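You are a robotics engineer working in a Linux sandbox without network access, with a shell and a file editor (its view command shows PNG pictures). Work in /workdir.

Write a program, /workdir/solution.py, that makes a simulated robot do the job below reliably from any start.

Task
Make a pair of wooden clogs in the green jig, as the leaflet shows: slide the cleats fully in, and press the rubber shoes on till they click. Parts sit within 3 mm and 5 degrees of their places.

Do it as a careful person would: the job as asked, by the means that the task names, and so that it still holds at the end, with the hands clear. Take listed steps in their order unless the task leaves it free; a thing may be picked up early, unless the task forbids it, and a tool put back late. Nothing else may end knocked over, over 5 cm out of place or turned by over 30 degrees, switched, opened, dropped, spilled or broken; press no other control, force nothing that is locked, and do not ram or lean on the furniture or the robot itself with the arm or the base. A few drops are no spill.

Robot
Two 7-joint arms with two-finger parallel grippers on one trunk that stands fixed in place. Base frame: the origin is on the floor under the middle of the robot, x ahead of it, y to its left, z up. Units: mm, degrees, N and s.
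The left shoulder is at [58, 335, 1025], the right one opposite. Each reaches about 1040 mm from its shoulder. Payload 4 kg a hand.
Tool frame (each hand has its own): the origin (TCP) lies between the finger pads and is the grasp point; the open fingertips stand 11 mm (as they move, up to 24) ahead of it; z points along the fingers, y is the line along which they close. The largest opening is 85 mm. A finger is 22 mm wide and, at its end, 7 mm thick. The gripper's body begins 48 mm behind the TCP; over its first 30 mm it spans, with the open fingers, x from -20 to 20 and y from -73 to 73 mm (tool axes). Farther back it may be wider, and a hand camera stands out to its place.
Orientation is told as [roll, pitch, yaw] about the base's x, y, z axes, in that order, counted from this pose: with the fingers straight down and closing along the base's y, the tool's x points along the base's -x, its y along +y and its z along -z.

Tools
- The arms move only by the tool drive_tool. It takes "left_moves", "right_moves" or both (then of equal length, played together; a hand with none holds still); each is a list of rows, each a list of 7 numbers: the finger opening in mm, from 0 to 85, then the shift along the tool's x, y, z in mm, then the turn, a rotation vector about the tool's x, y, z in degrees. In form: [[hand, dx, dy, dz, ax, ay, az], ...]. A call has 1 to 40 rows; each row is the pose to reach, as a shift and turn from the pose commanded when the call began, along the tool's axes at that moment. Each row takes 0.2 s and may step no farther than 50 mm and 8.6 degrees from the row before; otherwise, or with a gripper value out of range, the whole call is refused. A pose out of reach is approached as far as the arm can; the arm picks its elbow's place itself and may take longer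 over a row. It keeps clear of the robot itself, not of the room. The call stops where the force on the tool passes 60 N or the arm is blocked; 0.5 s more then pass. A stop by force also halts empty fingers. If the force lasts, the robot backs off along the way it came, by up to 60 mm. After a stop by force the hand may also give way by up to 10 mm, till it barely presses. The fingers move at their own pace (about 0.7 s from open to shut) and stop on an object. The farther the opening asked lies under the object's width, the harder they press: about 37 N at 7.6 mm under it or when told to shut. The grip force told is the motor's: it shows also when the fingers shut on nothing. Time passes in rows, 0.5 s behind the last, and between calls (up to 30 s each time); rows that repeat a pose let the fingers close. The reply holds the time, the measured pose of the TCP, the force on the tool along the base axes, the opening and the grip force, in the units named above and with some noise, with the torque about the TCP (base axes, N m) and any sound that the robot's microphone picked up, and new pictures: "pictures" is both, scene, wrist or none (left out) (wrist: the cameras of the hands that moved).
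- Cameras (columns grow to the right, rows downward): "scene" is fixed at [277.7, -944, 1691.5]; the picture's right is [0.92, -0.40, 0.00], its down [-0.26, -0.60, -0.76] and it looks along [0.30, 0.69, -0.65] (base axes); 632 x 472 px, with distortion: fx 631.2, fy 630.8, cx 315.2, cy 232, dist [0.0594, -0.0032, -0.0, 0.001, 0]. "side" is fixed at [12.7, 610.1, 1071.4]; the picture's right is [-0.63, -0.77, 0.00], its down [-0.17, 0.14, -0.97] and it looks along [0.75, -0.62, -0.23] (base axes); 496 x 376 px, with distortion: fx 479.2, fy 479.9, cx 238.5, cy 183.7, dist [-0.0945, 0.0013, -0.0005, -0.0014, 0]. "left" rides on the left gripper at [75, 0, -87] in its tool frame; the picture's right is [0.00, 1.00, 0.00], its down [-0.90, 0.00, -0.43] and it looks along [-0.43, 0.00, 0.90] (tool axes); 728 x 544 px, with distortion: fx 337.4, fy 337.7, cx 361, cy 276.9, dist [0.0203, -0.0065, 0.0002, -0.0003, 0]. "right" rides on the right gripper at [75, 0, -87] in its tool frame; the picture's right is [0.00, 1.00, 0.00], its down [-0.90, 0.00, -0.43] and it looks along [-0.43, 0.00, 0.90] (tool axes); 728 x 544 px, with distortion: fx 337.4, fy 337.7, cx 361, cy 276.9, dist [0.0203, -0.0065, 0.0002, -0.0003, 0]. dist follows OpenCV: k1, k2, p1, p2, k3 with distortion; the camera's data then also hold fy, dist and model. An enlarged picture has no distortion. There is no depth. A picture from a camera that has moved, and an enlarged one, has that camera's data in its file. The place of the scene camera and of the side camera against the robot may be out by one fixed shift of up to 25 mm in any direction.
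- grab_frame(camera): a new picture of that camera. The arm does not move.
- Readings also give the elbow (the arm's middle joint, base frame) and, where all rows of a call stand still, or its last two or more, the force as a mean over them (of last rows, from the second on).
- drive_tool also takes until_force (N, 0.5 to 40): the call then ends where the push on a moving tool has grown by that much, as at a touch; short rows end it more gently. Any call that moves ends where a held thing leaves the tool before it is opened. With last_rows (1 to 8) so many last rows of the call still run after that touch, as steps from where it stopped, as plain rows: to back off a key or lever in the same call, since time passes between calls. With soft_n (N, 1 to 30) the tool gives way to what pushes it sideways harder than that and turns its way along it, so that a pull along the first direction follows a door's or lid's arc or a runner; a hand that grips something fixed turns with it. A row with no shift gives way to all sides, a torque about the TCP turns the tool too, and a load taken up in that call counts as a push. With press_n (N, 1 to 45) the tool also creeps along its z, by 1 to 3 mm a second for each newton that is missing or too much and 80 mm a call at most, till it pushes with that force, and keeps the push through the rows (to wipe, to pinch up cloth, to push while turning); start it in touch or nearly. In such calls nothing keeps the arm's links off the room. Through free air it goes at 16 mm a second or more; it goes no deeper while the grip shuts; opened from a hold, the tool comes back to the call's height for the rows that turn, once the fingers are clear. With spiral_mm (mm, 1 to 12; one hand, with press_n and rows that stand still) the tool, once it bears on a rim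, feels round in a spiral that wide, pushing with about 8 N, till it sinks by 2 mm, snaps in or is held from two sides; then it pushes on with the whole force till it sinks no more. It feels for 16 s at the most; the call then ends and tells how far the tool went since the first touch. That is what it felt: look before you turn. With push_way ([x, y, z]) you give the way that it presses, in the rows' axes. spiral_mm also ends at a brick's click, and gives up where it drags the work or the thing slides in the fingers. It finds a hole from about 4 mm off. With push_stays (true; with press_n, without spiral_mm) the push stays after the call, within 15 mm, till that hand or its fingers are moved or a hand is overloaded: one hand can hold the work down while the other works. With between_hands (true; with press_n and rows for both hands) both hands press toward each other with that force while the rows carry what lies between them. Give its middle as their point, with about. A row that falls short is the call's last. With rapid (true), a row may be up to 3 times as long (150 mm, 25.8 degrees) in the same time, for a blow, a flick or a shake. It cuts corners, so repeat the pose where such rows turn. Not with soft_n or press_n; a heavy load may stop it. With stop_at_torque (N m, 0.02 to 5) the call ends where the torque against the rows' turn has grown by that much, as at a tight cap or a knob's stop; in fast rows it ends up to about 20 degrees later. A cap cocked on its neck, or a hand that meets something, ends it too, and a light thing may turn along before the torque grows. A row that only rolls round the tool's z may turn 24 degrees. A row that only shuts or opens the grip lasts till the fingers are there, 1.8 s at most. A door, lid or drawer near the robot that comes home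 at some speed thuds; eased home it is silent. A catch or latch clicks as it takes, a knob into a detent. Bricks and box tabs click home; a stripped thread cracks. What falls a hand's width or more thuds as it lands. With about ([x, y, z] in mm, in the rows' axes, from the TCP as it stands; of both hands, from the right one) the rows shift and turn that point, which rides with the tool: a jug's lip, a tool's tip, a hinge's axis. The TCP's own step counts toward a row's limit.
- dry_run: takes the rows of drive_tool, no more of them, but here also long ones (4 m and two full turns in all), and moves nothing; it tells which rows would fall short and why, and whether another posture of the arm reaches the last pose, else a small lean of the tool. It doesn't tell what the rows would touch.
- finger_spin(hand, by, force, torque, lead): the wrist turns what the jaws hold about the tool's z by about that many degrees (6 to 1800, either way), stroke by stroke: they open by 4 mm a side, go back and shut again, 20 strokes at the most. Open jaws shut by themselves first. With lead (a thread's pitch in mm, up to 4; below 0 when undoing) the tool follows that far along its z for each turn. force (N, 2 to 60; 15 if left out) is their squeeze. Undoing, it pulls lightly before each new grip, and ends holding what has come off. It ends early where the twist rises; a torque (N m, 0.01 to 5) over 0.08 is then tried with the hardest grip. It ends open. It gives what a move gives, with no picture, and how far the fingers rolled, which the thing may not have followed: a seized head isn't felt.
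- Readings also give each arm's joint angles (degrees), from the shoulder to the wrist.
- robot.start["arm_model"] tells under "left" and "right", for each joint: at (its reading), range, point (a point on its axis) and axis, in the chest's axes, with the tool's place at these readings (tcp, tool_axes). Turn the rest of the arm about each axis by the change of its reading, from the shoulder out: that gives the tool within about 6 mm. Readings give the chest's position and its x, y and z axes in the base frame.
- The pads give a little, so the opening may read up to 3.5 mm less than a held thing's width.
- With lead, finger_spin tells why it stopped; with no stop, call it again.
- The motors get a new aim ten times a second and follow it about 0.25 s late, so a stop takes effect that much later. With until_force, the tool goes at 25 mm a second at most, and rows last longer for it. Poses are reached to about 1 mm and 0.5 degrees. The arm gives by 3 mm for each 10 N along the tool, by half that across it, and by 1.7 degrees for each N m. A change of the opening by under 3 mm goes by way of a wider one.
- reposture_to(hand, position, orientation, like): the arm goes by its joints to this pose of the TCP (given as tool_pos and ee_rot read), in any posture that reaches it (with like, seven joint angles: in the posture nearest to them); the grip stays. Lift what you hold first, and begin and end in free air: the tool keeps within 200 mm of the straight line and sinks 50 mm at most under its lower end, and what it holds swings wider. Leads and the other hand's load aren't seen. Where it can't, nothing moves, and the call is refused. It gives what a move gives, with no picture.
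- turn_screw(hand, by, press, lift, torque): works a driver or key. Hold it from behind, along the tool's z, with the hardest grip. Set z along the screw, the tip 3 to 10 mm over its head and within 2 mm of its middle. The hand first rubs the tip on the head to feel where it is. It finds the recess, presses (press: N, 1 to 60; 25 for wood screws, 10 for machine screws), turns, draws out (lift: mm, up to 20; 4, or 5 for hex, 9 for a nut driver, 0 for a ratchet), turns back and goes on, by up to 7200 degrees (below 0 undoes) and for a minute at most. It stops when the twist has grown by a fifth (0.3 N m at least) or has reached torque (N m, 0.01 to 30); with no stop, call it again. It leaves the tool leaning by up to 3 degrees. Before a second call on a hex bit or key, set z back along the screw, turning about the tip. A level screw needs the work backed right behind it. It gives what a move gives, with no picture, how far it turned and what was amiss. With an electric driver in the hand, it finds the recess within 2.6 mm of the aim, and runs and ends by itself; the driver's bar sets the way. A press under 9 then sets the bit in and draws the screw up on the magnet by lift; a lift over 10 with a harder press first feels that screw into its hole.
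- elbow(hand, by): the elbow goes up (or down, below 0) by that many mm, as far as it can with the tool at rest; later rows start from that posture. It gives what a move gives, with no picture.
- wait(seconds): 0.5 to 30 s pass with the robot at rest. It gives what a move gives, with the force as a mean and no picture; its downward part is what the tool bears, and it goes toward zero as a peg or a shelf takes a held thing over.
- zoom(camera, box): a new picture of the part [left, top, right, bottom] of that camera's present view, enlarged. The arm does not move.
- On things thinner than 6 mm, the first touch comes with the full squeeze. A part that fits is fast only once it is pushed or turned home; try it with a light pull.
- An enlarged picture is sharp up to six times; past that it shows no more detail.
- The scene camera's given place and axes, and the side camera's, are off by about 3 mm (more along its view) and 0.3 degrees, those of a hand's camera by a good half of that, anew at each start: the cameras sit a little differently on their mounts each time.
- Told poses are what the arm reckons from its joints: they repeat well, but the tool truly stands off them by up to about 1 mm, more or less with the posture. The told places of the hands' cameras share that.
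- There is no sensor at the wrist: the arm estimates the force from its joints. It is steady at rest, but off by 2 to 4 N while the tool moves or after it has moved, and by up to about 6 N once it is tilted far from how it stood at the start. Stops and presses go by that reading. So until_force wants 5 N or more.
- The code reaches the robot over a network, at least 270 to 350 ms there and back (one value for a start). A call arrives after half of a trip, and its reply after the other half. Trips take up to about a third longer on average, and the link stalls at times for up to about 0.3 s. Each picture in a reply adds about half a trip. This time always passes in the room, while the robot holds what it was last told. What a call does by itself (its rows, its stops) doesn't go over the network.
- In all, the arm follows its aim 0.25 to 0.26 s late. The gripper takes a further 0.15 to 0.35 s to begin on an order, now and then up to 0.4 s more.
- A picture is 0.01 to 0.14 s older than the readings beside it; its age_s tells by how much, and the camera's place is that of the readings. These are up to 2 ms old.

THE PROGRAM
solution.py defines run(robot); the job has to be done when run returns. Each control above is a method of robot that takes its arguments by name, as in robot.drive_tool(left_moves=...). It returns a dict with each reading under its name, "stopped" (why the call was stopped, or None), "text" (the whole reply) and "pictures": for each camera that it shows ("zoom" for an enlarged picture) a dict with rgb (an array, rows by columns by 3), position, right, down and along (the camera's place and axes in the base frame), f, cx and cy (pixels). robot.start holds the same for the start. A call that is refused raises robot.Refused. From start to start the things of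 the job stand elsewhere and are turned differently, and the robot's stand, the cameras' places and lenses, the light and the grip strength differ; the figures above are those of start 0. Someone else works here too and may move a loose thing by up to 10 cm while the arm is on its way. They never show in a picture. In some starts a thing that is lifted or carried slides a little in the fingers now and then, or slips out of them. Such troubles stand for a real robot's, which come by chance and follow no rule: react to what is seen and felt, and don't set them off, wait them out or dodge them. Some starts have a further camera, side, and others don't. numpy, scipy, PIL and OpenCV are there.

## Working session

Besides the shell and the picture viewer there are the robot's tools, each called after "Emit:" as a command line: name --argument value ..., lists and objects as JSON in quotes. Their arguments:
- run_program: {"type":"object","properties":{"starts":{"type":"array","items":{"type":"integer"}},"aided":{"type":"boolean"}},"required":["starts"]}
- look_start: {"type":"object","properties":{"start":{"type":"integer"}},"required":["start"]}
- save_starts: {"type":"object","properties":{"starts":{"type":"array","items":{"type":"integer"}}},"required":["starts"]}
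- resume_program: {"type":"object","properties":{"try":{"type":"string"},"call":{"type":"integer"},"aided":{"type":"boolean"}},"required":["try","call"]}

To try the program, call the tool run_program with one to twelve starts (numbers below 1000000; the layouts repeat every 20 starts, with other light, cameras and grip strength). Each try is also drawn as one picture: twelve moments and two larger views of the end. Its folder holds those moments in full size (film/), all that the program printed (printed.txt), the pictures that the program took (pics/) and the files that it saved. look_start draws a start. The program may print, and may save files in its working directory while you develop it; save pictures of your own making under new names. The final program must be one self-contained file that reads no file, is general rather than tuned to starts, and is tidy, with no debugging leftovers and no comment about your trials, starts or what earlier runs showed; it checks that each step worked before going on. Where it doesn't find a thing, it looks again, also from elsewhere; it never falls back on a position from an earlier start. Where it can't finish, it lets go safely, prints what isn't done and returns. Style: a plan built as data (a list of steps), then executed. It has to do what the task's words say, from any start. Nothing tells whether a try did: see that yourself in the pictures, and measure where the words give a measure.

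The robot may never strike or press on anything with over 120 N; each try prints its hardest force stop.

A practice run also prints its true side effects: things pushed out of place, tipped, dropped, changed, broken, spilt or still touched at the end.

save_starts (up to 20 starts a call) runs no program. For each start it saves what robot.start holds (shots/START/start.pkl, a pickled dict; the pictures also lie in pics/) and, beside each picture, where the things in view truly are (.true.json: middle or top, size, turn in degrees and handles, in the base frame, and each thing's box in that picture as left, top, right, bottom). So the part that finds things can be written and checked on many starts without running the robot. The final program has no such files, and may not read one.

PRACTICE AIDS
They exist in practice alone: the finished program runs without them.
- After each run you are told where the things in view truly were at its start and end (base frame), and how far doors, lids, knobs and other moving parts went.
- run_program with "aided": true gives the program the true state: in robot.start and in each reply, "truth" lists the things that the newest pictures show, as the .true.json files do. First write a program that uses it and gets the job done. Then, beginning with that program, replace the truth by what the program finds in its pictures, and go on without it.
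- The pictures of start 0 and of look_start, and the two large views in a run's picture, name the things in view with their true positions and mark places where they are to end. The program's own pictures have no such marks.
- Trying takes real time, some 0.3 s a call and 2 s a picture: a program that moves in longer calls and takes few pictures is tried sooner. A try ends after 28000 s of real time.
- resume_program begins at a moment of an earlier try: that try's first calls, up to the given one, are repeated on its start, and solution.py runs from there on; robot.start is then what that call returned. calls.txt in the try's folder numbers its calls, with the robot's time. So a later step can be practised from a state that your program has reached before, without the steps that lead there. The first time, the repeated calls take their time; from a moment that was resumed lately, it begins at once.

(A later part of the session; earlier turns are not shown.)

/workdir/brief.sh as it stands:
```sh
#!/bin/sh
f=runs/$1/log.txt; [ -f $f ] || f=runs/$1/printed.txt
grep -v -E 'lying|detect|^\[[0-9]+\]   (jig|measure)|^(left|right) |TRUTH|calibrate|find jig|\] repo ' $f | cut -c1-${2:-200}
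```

```bash
cd /workdir && cat src/e_fitter.py
```

```text
# ---------------------------------------------------------------- the work of one hand

ATTEMPTS = 12
SAFE_HEIGHT = 125.0
# After each miss the part is offered a little off the measured place, this far ahead.
BIASES = (0, 0.7, -0.7, 0, 1.4, -1.4)
# Where to look, as ahead and outward: from these points of the base frame for the jig, and at these
# points of the jig's frame for parts that have gone astray.
JIG_VIEWS = [(580, 30), (580, 200), (500, 60), (660, 60), (580, -80)]
SEARCH_SPOTS = [(0, 190), (0, 40), (-60, 330), (90, 260), (-90, 130)]


class Fitter:
    """Fits the parts of one clog with one hand."""

    def __init__(self, robot, side, bench):
        self.hand, self.bench = Hand(robot, side), bench
        self.posture = None  # the arm's joint angles when it was first parked
        self.spare = None    # the spot that the sole has left free on the board
        self.source = None   # where the held part came from
        self.span = 0.0      # the width that the fingers last closed for
        self.snag = []       # the solids of what the fingers last ran into
        self.tried = []      # the tool's poses in the holds that were used to set parts right

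    # ---- looking

    def find_jig(self, carried=()):
        hand = self.hand
        for ahead, outward in JIG_VIEWS:
            hand.travel(at_height(hand.aim, max(hand.aim[2, 3], 900)),
                        shift(ahead, hand.out * outward, 1000) @ leaning(25), rest=2)
            if hand.mount is CAMERA_MOUNT and not hand.calibrate():
                continue
            view = hand.look()
            if self.bench.find_jig(view, placed(hand.pose, carried)):
                hand.cast = view.cast
                return
        raise Trouble("the jig is not in sight")

    def detect(self, kind, centre, radius, support):
        """The loose parts of a kind that a new picture shows standing near the centre, the surest first."""
        view, height = self.hand.look(), 2 * kind.shape.half[2]
        starts = view.search(kind.shape, height - 0.5, centre, radius, kind.likeness, most=10)
        fits = [fit([view], kind.shape, start, (5, 5, 2, 0.3, 0.3, 5)) for start in starts]
        taken, found = self.bench.solids(), []
        for part in sorted(fits, key=lambda part: -part.support):
            top = apply(part.pose, list(product((-4, 0, 4), range(-24, 25, 8), [height])))
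            top = top[view.shows(top)]
            if (part.good(support, 50) and len(top) and self.is_own(part.pose)
                    and (part.good(0.9) or kind.likeness(view, view.colours(view.project(top)[None])).mean() > 0.35)
                    and not inside(top - Z * height / 2, taken, 2).any()):
                found.append(level(part.pose))
                taken += placed(part.pose, kind.shape.solids)
        log('detect', kind.name, [(*to_step(f.pose)[[0, 1, 2, 5]].round(1).tolist(), float(round(f.support, 2)), f.count, any(gap(f.pose, p)[0] < .01 for p in found)) for f in fits if f.support > 0.58])
        show(view, [(kind.shape, p) for p in found], 'det')
        return found

    def is_own(self, part):
        """Whether a part lies on the jig or on this hand's side of it, and not behind it, where the leaflet is."""
        ahead, outward = (inv(self.bench.jig) @ part)[:2, 3] * (1, self.hand.out) - JIG.half[:2]
        return outward > -2 * JIG.half[1] and (ahead < 25 or outward > 60)

    def views_of(self, target, distance, enlarged=False):
        """Pictures of a point from three sides."""
        hand, views = self.hand, []
        for sway, least_lean in ((25, -5), (0, 45), (-25, -5)):
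            poses = [shift(*target) @ turn(X * sway) @ leaning(lean) @ shift(z=-distance)
                     for lean in range(least_lean, 56, 5)]
            hand.travel(self.lifted(hand.aim), next(filter(hand.can_take, poses), poses[-1]), rest=2, slack=FREE)
            views.append(hand.look(enlarged))
        return views

    def survey(self, kind):
        """The poses of this side's loose parts of a kind, however they lie, and the solids of all else."""
        bench, parts, others = self.bench, [], []
        wanted = sum(step[:2] == (kind, self.hand.side) and step not in bench.fitted for step in PLAN)
        self.hand.grip = FULLY_OPEN
        self.park()
        for ahead, outward in SEARCH_SPOTS:
            centre = apply(bench.jig, (ahead, self.hand.out * outward, 0))
            views = self.views_of(centre + 20 * Z, 280)
            if (ahead, outward) == SEARCH_SPOTS[0]:
                bench.track_jig(views[1], [])
            for other in (SOLES, CLEATS, SHOES):
                if other is not kind:
                    for pose in find_lying(views, other.shape, other.likeness, centre, 220, bench.solids() + others, 3):
                        others += placed(pose, other.shape.solids)
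            known = bench.solids() + others + [solid for part in parts for solid in placed(part, kind.shape.solids)]
            rough = find_lying(views, kind.shape, kind.likeness, centre, 220, known, 5)
            for v in views: show(v, [(kind.shape, p, known, -0.3) for p in rough], 'survey', 1)  # debug
            for pose in filter(self.is_own, rough):
                if len(parts) >= wanted:
                    break
                middle = (pose @ kind.shape.middle)[:3, 3]
                close = self.views_of(middle, 150, enlarged=True)
                for part in find_lying(close, kind.shape, kind.likeness, np.r_[middle[:2], centre[2]],
                                       kind.shape.half.max() + 15, known, wanted - len(parts), [pose]):
                    parts.append(level(part) if tilt(part) < 3.5 else part)
                    for v in close: show(v, [(kind.shape, part, known, -0.3)], 'close', 1)  # debug
                    known += placed(part, kind.shape.solids)
            if len(parts) >= wanted:
                break
        self.park()
        return sorted(parts, key=lambda part: gap(part, bench.jig)[0]), bench.solids() + others + self.snag

    def observe(self, step, resting=False):
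        """Measures the held part, the jig and the part that it goes on, all in one picture."""
        hand, bench, shape = self.hand, self.bench, step.kind.shape
        view, base = hand.look(), bench.base(step)

        def in_hand(pitches, spread):
            middle = hand.pose @ hand.load @ shape.middle
            slides = around(middle, (0, -4, 4, -8, 8), [0], (0, -3, 4, -8), [0], pitches, [0])
            return best_fit(view, shape, [pose @ inv(shape.middle) for pose in slides], (3, 0.5, 3, 0.3, spread, 0.3),
                            0.8, margin=-1.2, reaches=(7, 5, 3, 2, 2, 1.5))

        # A part slides in the fingers more readily than it turns in them, and a small turn is hard to see.
        held = in_hand([0], 0.05)
        log('  in hand', to_step(inv(hand.pose @ hand.load) @ held.pose), round(held.support, 2), held.count)
        if not held.good(0.7):
            turned = in_hand(range(-24, 25, 6), 0.5)
            log('  turned?', to_step(inv(hand.pose @ hand.load) @ turned.pose), round(turned.support, 2), turned.count)
            held = turned if turned.support > held.support + 0.2 else held
        if not held.good(0.55):
            show(view, [(shape, held.pose, [], -1.2)], 'badhold')
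            raise Trouble(f"the {step.kind.name} does not sit well in the fingers")
        solids = placed(held.pose, shape.solids)
        bench.track_jig(view, solids)
        if base:
            under = bench.measure(view, base, bench.jig @ level(bench.fitted[base]), solids, (1, 1, 0.3, 0.1, 0.1, 0.5))
            if under.good():
                bench.fitted[base] = inv(bench.jig) @ under.pose
        if resting:
            held = fit([view], shape, at_height(held.pose, bench.place(step)[2, 3]), (1, 0.5, 0.03, 0.3, 0.3, 0.3),
                       margin=-1.2, reaches=(3, 2, 1.5))
            log('  resting', to_step(inv(hand.pose @ hand.load) @ held.pose), round(held.support, 2), held.count)
        hand.load = inv(hand.pose) @ held.pose
        show(view, [(shape, held.pose, [], -1.2), *bench.shown], 'observe')

    # ---- taking and leaving parts

    def lifted(self, tool):
        return at_height(tool, max(tool[2, 3], self.bench.over_table(SAFE_HEIGHT)))

    def park(self):
        """Takes the hand to where it is clear of the work and overlooks its parts board."""
        hand = self.hand
        goal = shift(*self.bench.jig[:3, 3] + (-125, hand.out * 290, 255)) @ leaning(25)
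        if max(gap(hand.aim, goal)) > 5:
            hand.travel(self.lifted(hand.aim), goal, rest=2, slack=FREE)
        # After unusual moves the arm may be stretched out or its wrist turned over, with joints at their ends.
        self.posture = self.posture or hand.joints
        if max(gap(hand.pose, goal)) > 20 or abs(np.subtract(hand.joints, self.posture))[4:].max() > 60:
            hand.reposture(goal, self.posture)

    def reachable_holds(self, step, part):
        return [hold for hold in working_holds(step.kind, part)
                if all(self.hand.can_take(pose @ hold.grip) for pose in (hold.part, self.bench.place(step)))]

    def fetch(self, step):
        """Takes a part from the board, looking again on the way in case it has been moved."""
        hand, kind = self.hand, step.kind
        self.park()
        hand.grip = openings(kind.width)[0]
        seen = self.detect(kind, np.r_[hand.pose[:2, 3] + (100, 0), self.bench.over_table(BOARD_TOP)], 240, 0.6)
        for height, support in [(130, 0.6)] + [(45, 0.75)] * 3:
            holds = self.reachable_holds(step, seen[0]) if seen else []
            if not holds:
                break
            hold = holds[0]
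            hand.travel(shift(z=height) @ hold.tool, rest=2)
            seen = [facing(part, hold.part) for part in self.detect(kind, hold.part[:3, 3], 160, support)]
            seen.sort(key=lambda part: gap(part, hold.part)[0])
            if seen and height < 50 and max(gap(seen[0], hold.part)) < 8:
                self.source = seen[0]
                return self.take(kind, hold._replace(part=seen[0]))
        raise Trouble(f"no {kind.name} stands ready on the board")

    def take(self, kind, hold):
        """Comes down on a part from just above and closes on it."""
        hand, goal, self.span = self.hand, hold.tool, hold.width
        hand.move(shift(*22 * way_out(goal)) @ goal, goal, pace=5, until_force=8)
        if (hand.pose - goal)[:3, 3] @ way_out(goal) > 4:
            self.snag = placed(hand.pose @ shift(z=fingertip(hand.opening)),
                               [box(-6, 6, j * hand.opening / 2, j * (hand.opening / 2 + 7), 0, 3) for j in (-1, 1)])
            raise Trouble(f"the fingers met something on their way to the {kind.name}")
        hand.set_grip(0)
        log('take', hand.opening, hold.width, to_step(inv(goal) @ hand.pose), 'lean', round(tilt(goal @ CAMERA_AHEAD)))
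        if abs(hand.opening - hold.width) > 3.5:
            raise Trouble(f"the fingers missed the {kind.name}")
        # The pads centre the part and square it up; only its place in their plane is left.
        hand.load = from_step(to_step(inv(hand.pose) @ goal) * (1, 0, 1, 0, 1, 0)) @ inv(hold.grip)
        self.snag = []
        if self.spare is None:
            self.spare = at_height(level(hold.part), self.bench.over_table(BOARD_TOP))

    def way_to(self, tool):
        """The poses on the way down to a pose of the tool, from a safe height to just above it."""
        above = shift(*45 * way_out(tool)) @ tool
        return [self.lifted(above), above]

    def reach_for(self, kind, hold):
        self.hand.grip = hold.opening
        self.hand.travel(self.lifted(self.hand.aim), *self.way_to(hold.tool), rest=2)
        self.take(kind, hold)

    def lift_out(self, hold):
        self.source = hold.part
        self.hand.travel(*self.way_to(hold.tool)[::-1], pace=15)

    def carry(self, kind, goal):
        """Lifts the held part and brings it over the goal."""
        now, low = self.hand.aim @ self.hand.load, self.bench.over_table(kind.carry_height)
        high = max(now[2, 3], low)
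        self.hand.bring(at_height(now, high), at_height(goal, high), at_height(goal, low), pace=25, rest=2)

    def set_down(self, pose):
        hand = self.hand
        hand.travel(self.lifted(hand.aim), *self.way_to(pose @ inv(hand.load)), pace=25)
        hand.move(shift(z=15) @ pose @ inv(hand.load), shift(z=-8) @ pose @ inv(hand.load), pace=4, until_force=6)
        log('set down', to_step(inv(pose) @ hand.pose @ hand.load), hand.force)
        hand.relax()
        self.release()

    def release(self):
        hand = self.hand
        hand.set_grip(max(hand.opening, self.span) + 6.5)
        hand.travel(shift(*45 * way_out(hand.aim)) @ hand.aim, rest=2)

    def set_right(self, kind, holds, obstacles, floor):
        """Moves a part to the spare spot, turning it as far upright as the hand can. Returns whether it could."""
        hand = self.hand
        holds = [hold for hold in holds if hand.can_take(hold.tool)
                 and has_room(hold, placed(hold.part, kind.shape.solids) + obstacles, floor)]
        holds.sort(key=lambda hold: sum(max(gap(hold.tool, tool)) < 10 for tool in self.tried))
        log('set right', len(holds), 'holds')
        for goal in resting_poses(kind, self.spare) if self.spare is not None else ():
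            if inside(samples(placed(goal, kind.shape.solids), most=20), obstacles, 8).any():
                continue
            fitting = (hold for hold in holds
                       if all(hand.can_take(between(hold.tool, goal @ hold.grip, share)) for share in (1, 0.5))
                       and has_room(hold._replace(part=goal), obstacles, self.spare[2, 3] + 1))
            hold = next(fitting, None)
            if hold and hand.can_follow([*self.way_to(hold.tool), hold.tool, *self.way_to(hold.tool)[::-1],
                                         *self.way_to(goal @ hold.grip), goal @ hold.grip]):
                log('plan', 'pick z', hold.tool[:3, 2], 'y', hold.tool[:3, 1], 'width', hold.width, hold.opening, 'put z', (goal @ hold.grip)[:3, 2], 'top', goal[:3, 2], goal[:3, 3])
                self.tried.append(hold.tool)
                self.reach_for(kind, hold)
                self.lift_out(hold)
                self.set_down(goal)
                return True
        return False

    def retrieve(self, step):
        """After a mishap, finds a hold for the step. Parts that cannot be taken as they lie are set right first."""
        bench, kind = self.bench, step.kind
        for _ in range(6):
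            parts, solids = self.survey(kind)
            usable = []
            for part in parts:
                holds = self.reachable_holds(step, part)
                if holds and bench.is_caught(step, part):
                    return holds[0]
                obstacles = solids + [solid for other in parts if other is not part
                                      for solid in placed(other, kind.shape.solids)]
                floor = min(samples(placed(part, kind.shape.solids))[:, 2].min(), bench.over_table(BOARD_TOP))
                holds = [hold for hold in holds if tilt(part) < 35 and has_room(hold, obstacles, floor)][:1]
                holds = [hold for hold in holds if self.hand.can_follow(self.way_to(hold.tool))]
                log('retrieve', to_step(part), round(tilt(part)), len(holds), 'floor', round(floor, 1))
                usable += holds
                if not holds and any(self.set_right(kind, any_holds(kind.shape, part, skew), obstacles, floor)
                                     for skew in (0, 12, -12)):
                    break
            else:
                if usable:
                    return usable[0]
                break
        raise Trouble(f"no {kind.name} is in sight that the hand can take")

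    # ---- the three operations, each begun with the part in the fingers

    def near(self, step, x=0.0, y=0.0, z=0.0):
        """The pose this far ahead, outward and above a part's place."""
        return self.bench.place(step) @ shift(x, self.hand.out * y, z)

    def offset(self, step):
        """How far the held part is ahead, outward and above its place."""
        return np.array(self.bench.offset(step, self.hand.pose @ self.hand.load)[:3])

    def push(self, step, goal, **options):
        """Aims the held part at this far outward of its place. Returns how far outward it then is."""
        hand = self.hand
        aimed = self.bench.offset(step, hand.aim @ hand.load)[1]
        hand.nudge(self.bench.place(step)[:3, 1] * hand.out * (goal - aimed), **options)
        log('push', goal, self.offset(step), hand.force)
        return self.offset(step)[1]

    def slides_freely(self, step, goals):
        """Pushes the held part on in short steps, as the jig stands loose. A part that lags has jammed."""
        return all(self.push(step, goal, pace=4) < goal + 3.5 for goal in goals)

    def offer_sole(self, step, bias):
        """Lowers the sole with its near end dipped, and eases it up to the centre stops and to that end's stop."""
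        hand = self.hand
        self.carry(SOLES, self.near(step, 0, 2))
        self.observe(step)
        dipped = self.near(step, 2.5 + bias, 2, 15) @ turn(-3 * Y)
        hand.bring(shift(z=13) @ dipped, dipped, pace=5, until_force=8)
        hand.settle_on(dipped, (1, 1, 1, 0.5, 0.5, 0.4))
        self.push(step, -1.5)
        hand.nudge(-8 * Z, pace=3)
        log('dipped', self.offset(step), hand.force)
        hand.nudge(-5 * self.bench.jig[:3, 0], pace=2)
        log('drawn', self.offset(step), hand.force)

    def lay_sole(self, step):
        """Levels the sole and sets it down, still bearing lightly on those stops."""
        hand = self.hand
        hand.move(*(self.near(step, -2, -1.5, z) @ inv(hand.load) for z in (3, -3)), pace=2, until_force=12)
        log('down', self.offset(step), hand.force)
        hand.relax()
        if self.offset(step)[2] > 3:
            raise Miss("the sole rests on a stop")

    def offer_cleat(self, step, bias):
        """Sets the cleat on the runway, lines it up with the groove, and starts it into it."""
        hand = self.hand
        self.carry(CLEATS, self.near(step, 0, 75))
        self.observe(step)
        hand.bring(self.near(step, bias, 74, 3.5), pace=6)
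        hand.settle_on(self.near(step, bias, 74, 3.5), (0.6, 1, 1, 0.4, 0.6, 0.4))
        hand.nudge(-6.5 * Z, pace=2)
        log('down', self.offset(step), hand.force)
        hand.move(at_height(hand.aim, hand.pose[2, 3] - 1))
        self.observe(step, resting=True)
        hand.settle_on(self.near(step, bias, 74), (0.3, 1.2, FREE, FREE, FREE, 0.6))
        log('ready', self.offset(step), hand.force)
        if not self.slides_freely(step, (65, 57)):
            self.push(step, 76, pace=5)
            raise Miss("the cleat does not enter its groove")

    def slide_cleat(self, step):
        """Slides the cleat up to the centre stop, and leaves a light push on it for letting go."""
        reached = self.push(step, 4, pace=4, until_force=6)
        near_stop = self.slides_freely(step, np.arange(reached - 8, 0, -8))
        if not (near_stop and any(self.push(step, goal, pace=3) < 1.0 for goal in (-4, -6, -8))):
            self.push(step, 76, pace=5)
            raise Miss("the cleat jams in its groove")
        self.hand.move(self.hand.pose @ shift(y=2 * self.hand.out))

    def offer_shoe(self, step, bias):
        """Lines the shoe up just over its cleat."""
        self.carry(SHOES, self.near(step, -22))
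        self.observe(step)
        self.hand.bring(self.near(step, bias, 0, 18), self.near(step, bias, 0, 11), pace=8)
        self.hand.settle_on(self.near(step, bias, 0, 11), (0.4, 0.4, 1, 0.6, 0.6, 0.5))
        log('ready', self.offset(step), self.hand.force)

    def press_shoe(self, step):
        """Presses the shoe down, harder and harder, until it clicks."""
        hand = self.hand
        hand.clicked = False
        hand.nudge(-(self.offset(step)[2] + 2) * Z, pace=2)
        log('press', self.offset(step), hand.force, hand.clicked)
        for _ in range(4):
            # The aim gives way sideways, so that the push stays upright.
            hand.nudge(np.r_[0.5 * hand.force[:2] - 1.5 * self.bench.jig[:2, 0], -7], pace=2)
            log('press', self.offset(step), hand.force, hand.clicked)
            if hand.clicked or self.offset(step)[2] > SHOE_DEPTH - 2.5:
                break
        seated = hand.clicked or self.offset(step)[2] < 1.5
        hand.relax()
        if not seated:
            raise Miss("the shoe does not go over its cleat")

    # ---- a whole step

    def check(self, step, slack):
        """Sees whether the part that was just let go sits in its place."""
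        bench, view = self.bench, self.hand.look()
        bench.track_jig(view, placed(bench.place(step), step.kind.shape.solids))
        part = bench.measure(view, step, bench.place(step))
        show(view, bench.shown, 'check')
        if not (part.good(0.6) and bench.accept(step, part.pose, slack)):
            raise Trouble(f"the {step.kind.name} does not sit in its place")

    def let_go(self):
        """Leaves the hand empty and open, and whatever it held where it came from."""
        if self.hand.load is not None:
            self.set_down(self.source)
        elif self.hand.grip == 0:
            self.release()

    def do(self, step):
        """Carries a step out, trying again after each trouble."""
        hand, bench, trouble, misses, seatings = self.hand, self.bench, None, 0, 0
        for _ in range(ATTEMPTS):
            try:
                if isinstance(trouble, JigLost):
                    self.find_jig([] if hand.load is None else placed(hand.load, step.kind.shape.solids))
                elif trouble and not (isinstance(trouble, Miss) and misses % 3):
                    self.let_go()
                caught = False
                if not trouble:
                    self.fetch(step)
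                elif hand.load is None:
                    hold = self.retrieve(step)
                    caught = bench.is_caught(step, hold.part)
                    if caught and seatings and bench.accept(step, hold.part, slack(seatings)):
                        return
                    self.reach_for(step.kind, hold)
                    if not caught:
                        self.lift_out(hold)
                if not caught:
                    step.offer(self, step, BIASES[misses % len(BIASES)])
                step.seat(self, step)
                seatings += 1
                self.release()
                return self.check(step, slack(seatings))
            except Trouble as error:
                trouble, misses = error, misses + isinstance(error, Miss)
                print(f"{describe(step)}: {trouble}")
                log('TROUBLE', trouble)
        raise trouble


def slack(seatings):
    """How far short of its place a part may read. One that has been pushed home again and again is given more."""
    return min(0.8 + 0.6 * seatings, 2.5)


# ---------------------------------------------------------------- the plan

LAY = Fitter.offer_sole, Fitter.lay_sole
SLIDE = Fitter.offer_cleat, Fitter.slide_cleat
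PRESS = Fitter.offer_shoe, Fitter.press_shoe

PLAN = [
    Step(SOLES, "right", 0, *LAY),
    Step(SOLES, "left", 0, *LAY),
    Step(CLEATS, "left", -1, *SLIDE),
    Step(CLEATS, "left", 1, *SLIDE),
    Step(CLEATS, "right", -1, *SLIDE),
    Step(CLEATS, "right", 1, *SLIDE),
    Step(SHOES, "right", -1, *PRESS),
    Step(SHOES, "right", 1, *PRESS),
    Step(SHOES, "left", -1, *PRESS),
    Step(SHOES, "left", 1, *PRESS),
]


def describe(step):
    return " ".join(filter(None, (step.side, ("near", "", "far")[step.row + 1], step.kind.name)))


def prepare(fitters):
    """Turns the hands into their working posture; each then finds the jig for itself."""
    for fitter in fitters:
        fitter.hand.face_camera_ahead()
        fitter.hand.travel(shift(550, fitter.hand.out * 300, 1000) @ leaning(25))
    for fitter in fitters:
        fitter.find_jig()
        fitter.park()


def run(robot):
    bench = Bench()
    fitters = {side: Fitter(robot, side, bench) for side in OUTWARD}
    try:
        prepare(fitters.values())
        for step in PLAN:
            fitters[step.side].do(step)
            fitters[step.side].park()
    except (Trouble, robot.Refused) as trouble:
        print(f"Giving up: {trouble}")
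        for fitter in fitters.values() if bench.jig is not None else ():
            with suppress(Trouble, robot.Refused):
                fitter.let_go()
                fitter.park()
    undone = [describe(step) for step in PLAN if step not in bench.fitted]
    print("Not done: " + ", ".join(undone) if undone else "Both clogs are finished.")
```

```bash
cd /workdir && cat src/c_hand.py; cat exp/e2.py; cat build.sh
```

```text
# ---------------------------------------------------------------- hands

TOOL_DOWN = turn(Y * 180)
CAMERA_AHEAD = turn(X * 180)
FREE = np.inf
AHEAD_OF_FINGERS = [182, 90, 546, 362]
OUTWARD = {"left": 1, "right": -1}


class Trouble(Exception):
    """Something went wrong that another attempt may put right."""


class Miss(Trouble):
    """The held part did not go into its place."""


class JigLost(Trouble):
    """The jig has to be looked for from above."""


def leaning(lean):
    """The tool's turn with its camera on the far side and the wrist leaning toward the robot."""
    return turn(-Y * lean) @ CAMERA_AHEAD


class Hand:
    """One arm with its gripper and camera.

    aim is the commanded pose and pose the measured one; load is a held part's pose in the tool frame.
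    """

    def __init__(self, robot, side):
        self.robot, self.side, self.out = robot, side, OUTWARD[side]
        self.read(robot.start)
        self.aim, self.grip, self.mount = self.pose, FULLY_OPEN, CAMERA_MOUNT
        self.load, self.clicked, self.cast = None, False, None
        model = robot.start["arm_model"][side]
        chest = np.array(robot.start["chest axes"]).T
        joints = np.array(model["point"]) @ chest.T + robot.start["chest position"]
        self.shoulder = joints[1]
        self.arm_length = np.linalg.norm(joints[3] - joints[1]) + np.linalg.norm(joints[5] - joints[3])
        self.hand_length = np.linalg.norm(np.subtract(model["tcp"], model["point"][5]))
        self.roll_sign = np.sign(np.dot(model["axis"][6], model["tool_axes"][2]))

    def read(self, reply):
        self.pose = shift(*reply[f"{self.side}_tool_pos"])
        self.pose[:3, :3] = Rotation.from_euler("xyz", reply[f"{self.side}_ee_rot"], degrees=True).as_matrix()
        self.pose = self.pose @ TOOL_DOWN
        self.force = np.array(reply[f"{self.side}_wrist_force"])
        self.opening = reply[f"{self.side}_grip_width"]
        self.joints = list(reply[f"{self.side}_joint angles"])

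    def stretch(self, pose):
        """How far the arm is stretched for this pose of the tool, as a share of its length."""
        return np.linalg.norm(apply(pose, -Z * self.hand_length) - self.shoulder) / self.arm_length

    def can_take(self, pose):
        """Whether the arm is likely to reach this pose with its wrist above and its camera not turned back."""
        stretch = max(self.stretch(pose), self.stretch(shift(z=70) @ pose))
        return pose[2, 2] < -0.4 and pose[1, 1] < 0.2 and stretch < 0.94

    def can_follow(self, path):
        return "every row is in reach" in self.robot.dry_run(**self.rows(path))["text"]

    def rows(self, path):
        return {f"{self.side}_moves": [[self.grip, *map(float, to_step(inv(self.aim) @ pose))] for pose in path]}

    def play(self, path, **options):
        """Plays poses as rows. Returns whether they ran to their end."""
        for first in range(0, len(path), 40):
            part, origin, opening = path[first:first + 40], self.aim, self.opening
            reply = self.robot.drive_tool(**self.rows(part), pictures="none", **options)
            self.read(reply)
            self.clicked |= any("snap" in line or "click" in line
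                                for line in reply["text"].splitlines() if line.startswith("heard"))
            if "on the row's line" in reply["text"]:
                passed = [between(a, b, k) for a, b in zip([origin, *part], part) for k in np.linspace(0, 1, 21)]
                self.aim = min(passed, key=lambda pose: sum(gap(pose, self.pose)))
            else:
                self.aim = self.pose if reply["stopped"] else part[-1]
            if self.load is not None and ("left the tool" in reply["text"] or self.opening < opening - 4):
                self.load = None
                raise Trouble("the part slipped out of the fingers")
            if reply["stopped"]:
                return False
        return True

    def move(self, *goals, pace=35.0, rest=1, **options):
        """Goes through the goals in straight lines, at no more than pace mm a row."""
        path = []
        for a, b in zip([self.aim, *goals], goals):
            distance, angle = gap(a, b)
            count = max(1, int(np.ceil(1.2 * max(distance / pace, angle / 8.0))))
            shares = np.arange(1, count + 1) / count
            path += [between(a, b, k) for k in shares - 0.03 * np.sin(2 * np.pi * shares)]
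        return self.play(path + path[-1:] * rest, **options)

    def nudge(self, offset, **options):
        """Shifts the aim along the base's axes."""
        return self.move(shift(*offset) @ self.aim, **options)

    def travel(self, *goals, slack=10.0, **options):
        """A move through free air, after which the measured pose tells where the aim truly is."""
        arrived = self.move(*goals, **options)
        miss = max(gap(self.aim, self.pose))
        self.aim = between(self.aim, self.pose, 1.0 if miss > 2.5 else 0.25)
        if not arrived or miss > slack:
            raise Trouble(f"the {self.side} hand could not get where it was sent")

    def bring(self, *goals, **options):
        """Takes the held part through the goals, in free air."""
        self.travel(*(goal @ inv(self.load) for goal in goals), **options)

    def settle_on(self, goal, tolerance, tries=6):
        """Nudges the held part until it is within tolerance of the goal's axes: the joints stick a little."""
        for _ in range(tries):
            error = to_step(inv(goal) @ self.pose @ self.load)
            if (abs(error) < tolerance).all():
                break
            self.move(goal @ from_step(-0.7 * error * np.isfinite(tolerance)) @ inv(goal) @ self.aim)

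    def relax(self):
        """Stops pressing: the aim goes back to where the tool is."""
        self.move(self.pose)

    def set_grip(self, opening):
        self.grip, self.load = float(np.clip(opening, 0, FULLY_OPEN)), None
        self.play([self.aim])

    def face_camera_ahead(self):
        """Rolls the tool by half a turn, the way that takes the last joint toward its middle."""
        roll = to_step(inv(self.aim) @ CAMERA_AHEAD)[5]
        roll = min((roll, roll - np.sign(roll) * 360), key=lambda r: abs(self.joints[6] + self.roll_sign * r))
        self.play([self.aim @ turn(Z * roll * k / 9) for k in range(1, 6)])
        self.play([self.aim @ turn(Z * roll * k / 9) for k in range(1, 5)])

    def reposture(self, pose, joints):
        """Goes to a pose by the joints, in the posture nearest to the given one."""
        angles = Rotation.from_matrix((pose @ TOOL_DOWN)[:3, :3]).as_euler("xyz", degrees=True)
        with suppress(self.robot.Refused):
            self.read(self.robot.reposture_to(hand=self.side, position=pose[:3, 3].tolist(),
                                              orientation=angles.tolist(), like=joints))
            self.aim = self.pose
        log('reposture', self.joints, gap(self.pose, pose))

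    def look(self, enlarged=False):
        if enlarged:
            picture = self.robot.zoom(camera=self.side, box=AHEAD_OF_FINGERS)["pictures"]["zoom"]
        else:
            picture = self.robot.grab_frame(camera=self.side)["pictures"][self.side]
        return View(picture, self.pose @ self.mount, placed(self.pose, gripper_solids(self.opening)), self.cast)

    def calibrate(self):
        """Finds how the camera sits on its mount, from the open finger pads in its picture."""
        view = self.look()
        view.gripper = []
        pads = fit([view], PADS, self.pose, (3, 3, 3, 0.01, 0.01, 0.15), reaches=(10, 8, 5, 3, 2, 1.5))
        log('calibrate', pads.support, (inv(pads.pose) @ view.camera)[:3, 3])
        if pads.good(0.8):
            self.mount = inv(pads.pose) @ view.camera
        return pads.good(0.8)


# practice only: let parts fall on purpose, to exercise the recovery
import random
_carry, _do0, _armed = Fitter.carry, Fitter.do, {}
MODES = dict(sole=[None, 'carry'], cleat=['carry', 'carry', 'side', 'toss'], shoe=['carry', 'carry', 'side', 'toss'])
def _do_drop(self, step):
    rnd = _armed.setdefault('rnd', random.Random(int(abs(self.hand.mount[:3, 3].sum()) * 1e6)))
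    _armed['mode'] = rnd.choice(MODES[step.kind.name])
    _do0(self, step)
def _carry_drop(self, kind, goal):
    mode, rnd, hand = _armed.pop('mode', None), _armed['rnd'], self.hand
    if not mode: return _carry(self, kind, goal)
    now, low = hand.aim @ hand.load, self.bench.over_table(kind.carry_height)
    high = at_height(now, max(now[2, 3], low))
    if mode == 'carry':
        f = rnd.uniform(0.15, 0.95)
        log('INJECT', mode, round(f, 2))
        hand.bring(high, between(high, at_height(goal, high[2, 3]), f), pace=25, rest=0)
        hand.set_grip(hand.opening + 5)
    else:
        spot = at_height(shift(*self.spare[:3, 3]), self.bench.over_table(9 + (16 if mode == 'side' else rnd.uniform(35, 60))))
        roll = rnd.choice([-1, 1]) * rnd.uniform(40, 48)
        log('INJECT', mode, round(roll), spot[2, 3])
        hand.bring(high, at_height(spot, high[2, 3]) @ turn(Y * roll), spot @ turn(Y * roll), pace=25, slack=FREE)
        hand.set_grip(hand.opening + 6)
    hand.travel(shift(z=45) @ hand.aim, slack=FREE)
    raise Trouble('dropped on purpose')
Fitter.do, Fitter.carry = _do_drop, _carry_drop
#!/bin/sh
# usage: [EXP=exp/file.py] build.sh [state.pkl [call after a drop]]
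cd /workdir; cat src/[a-y]_*.py $EXP src/z_debug.py > solution.py
if [ -n "$1" ]; then python3 - "$@" <<'PY' >> solution.py
import sys,pickle,base64,os
d=pickle.load(open(sys.argv[1],'rb')); d['call']=int(os.path.basename(sys.argv[1])[1:-4])
if len(sys.argv)>2:
    d['call']=int(sys.argv[2]); d['trouble']=True
    for h in d['hands'].values(): del h['aim']
print("import base64\nRESUME = pickle.loads(base64.b64decode(%r))"%base64.b64encode(pickle.dumps(d)))
PY
fi
python3 -c "import solution"
```

```bash
cd /workdir && python3 final.py && cp solution.py final_v2.py
```

```text
unused: ['_', '__init__', 'run']
lines 1339 long: []
leftovers: []
```

```bash
cd /workdir && ls runs/039_start126 | head -20; ls runs/039_start126 | wc -l; ./brief.sh 039_start127 200 | tail -60
```

```text
c008.pkl
c009.pkl
c012.pkl
c013.pkl
c015.pkl
c017.pkl
c019.pkl
c027.pkl
c029.pkl
c031.pkl
c033.pkl
c035.pkl
c037.pkl
c045.pkl
c054.pkl
c056.pkl
c058.pkl
c060.pkl
c064.pkl
c073.pkl
876
[71] reposture [61.3, 38.1, 85.7, 104.3, -56.2, 56.3, 41.4] (np.float64(0.19916279571931253), np.float64(0.19613305173724993))
[71] retrieve [ 686.23  158.08  764.05   -4.72   64.28 -159.79] 44 0 floor 739.8
[71] set right 0 holds
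[71] set right 0 holds
[71] set right 0 holds
[71] TROUBLE no sole is in sight that the hand can take
[85] reposture [61.4, 38.1, 85.7, 104.2, -55.9, 56.2, 40.8] (np.float64(0.7492406557267389), np.float64(0.18192103009275026))
[85] retrieve [ 685.99  158.23  764.16   -4.84   64.36 -159.77] 44 0 floor 739.8
[85] set right 0 holds
[85] set right 0 holds
[85] set right 0 holds
[85] TROUBLE no sole is in sight that the hand can take
[99] reposture [61.3, 38.1, 85.7, 104.0, -55.9, 56.5, 40.9] (np.float64(0.32756217889561307), np.float64(0.1414213472624251))
[99] retrieve [ 686.36  158.24  763.87   -4.72   64.27 -159.77] 44 0 floor 739.6
[99] set right 0 holds
[99] set right 0 holds
[99] set right 0 holds
[99] TROUBLE no sole is in sight that the hand can take
[113] reposture [61.2, 38.2, 85.8, 104.0, -55.9, 56.8, 40.8] (np.float64(0.2783522342296492), np.float64(0.34565223789067706))
[113] retrieve [ 686.02  158.19  763.83   -4.65   64.29 -159.76] 44 0 floor 739.6
[113] set right 0 holds
[113] set right 0 holds
[113] set right 0 holds
[113] TROUBLE no sole is in sight that the hand can take
[127] reposture [61.3, 38.1, 85.6, 104.0, -55.7, 56.3, 40.7] (np.float64(0.5841975111915855), np.float64(0.10000000000001001))
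[127] retrieve [ 686.32  158.14  763.79   -4.64   64.31 -159.75] 44 0 floor 739.5
[127] set right 0 holds
[127] set right 0 holds
[127] set right 0 holds
[127] TROUBLE no sole is in sight that the hand can take
[141] reposture [61.3, 38.1, 85.7, 103.9, -55.7, 56.6, 40.8] (np.float64(0.3754776465665402), np.float64(0.1414213472624316))
[141] retrieve [ 686.05  158.13  764.06   -4.72   64.34 -159.73] 44 0 floor 739.8
[141] set right 0 holds
[141] set right 0 holds
[141] set right 0 holds
[141] TROUBLE no sole is in sight that the hand can take
[155] reposture [61.4, 38.2, 85.8, 104.0, -55.8, 56.6, 40.8] (np.float64(0.6083386305732965), np.float64(0.10000000000000042))
[155] retrieve [ 686.2   158.16  763.93   -4.65   64.28 -159.77] 44 0 floor 739.7
[155] set right 0 holds
[155] set right 0 holds
[155] set right 0 holds
[155] TROUBLE no sole is in sight that the hand can take
[169] reposture [61.4, 38.2, 85.7, 104.1, -55.8, 56.3, 40.7] (np.float64(0.5458648265620561), np.float64(0.1414213472624358))
[169] retrieve [ 686.29  157.99  764.04   -4.74   64.32 -159.76] 44 0 floor 739.7
[169] set right 0 holds
[169] set right 0 holds
[169] set right 0 holds
[169] TROUBLE no sole is in sight that the hand can take
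[183] reposture [61.4, 38.3, 85.7, 103.7, -55.5, 56.7, 40.5] (np.float64(0.8726646427504974), np.float64(0.2236067750451338))
[183] retrieve [ 686.19  158.1   763.8    -4.65   64.29 -159.76] 44 0 floor 739.5
[183] set right 0 holds
[183] set right 0 holds
[183] set right 0 holds
[183] TROUBLE no sole is in sight that the hand can take
[197] reposture [61.4, 38.0, 85.7, 104.0, -55.7, 56.6, 40.9] (np.float64(0.74916918844577), np.float64(0.19605238552624982))
[197] retrieve [ 686.27  158.15  764.13   -4.68   64.32 -159.75] 44 0 floor 739.9
[197] set right 0 holds
[197] set right 0 holds
[197] set right 0 holds
[197] TROUBLE no sole is in sight that the hand can take
```

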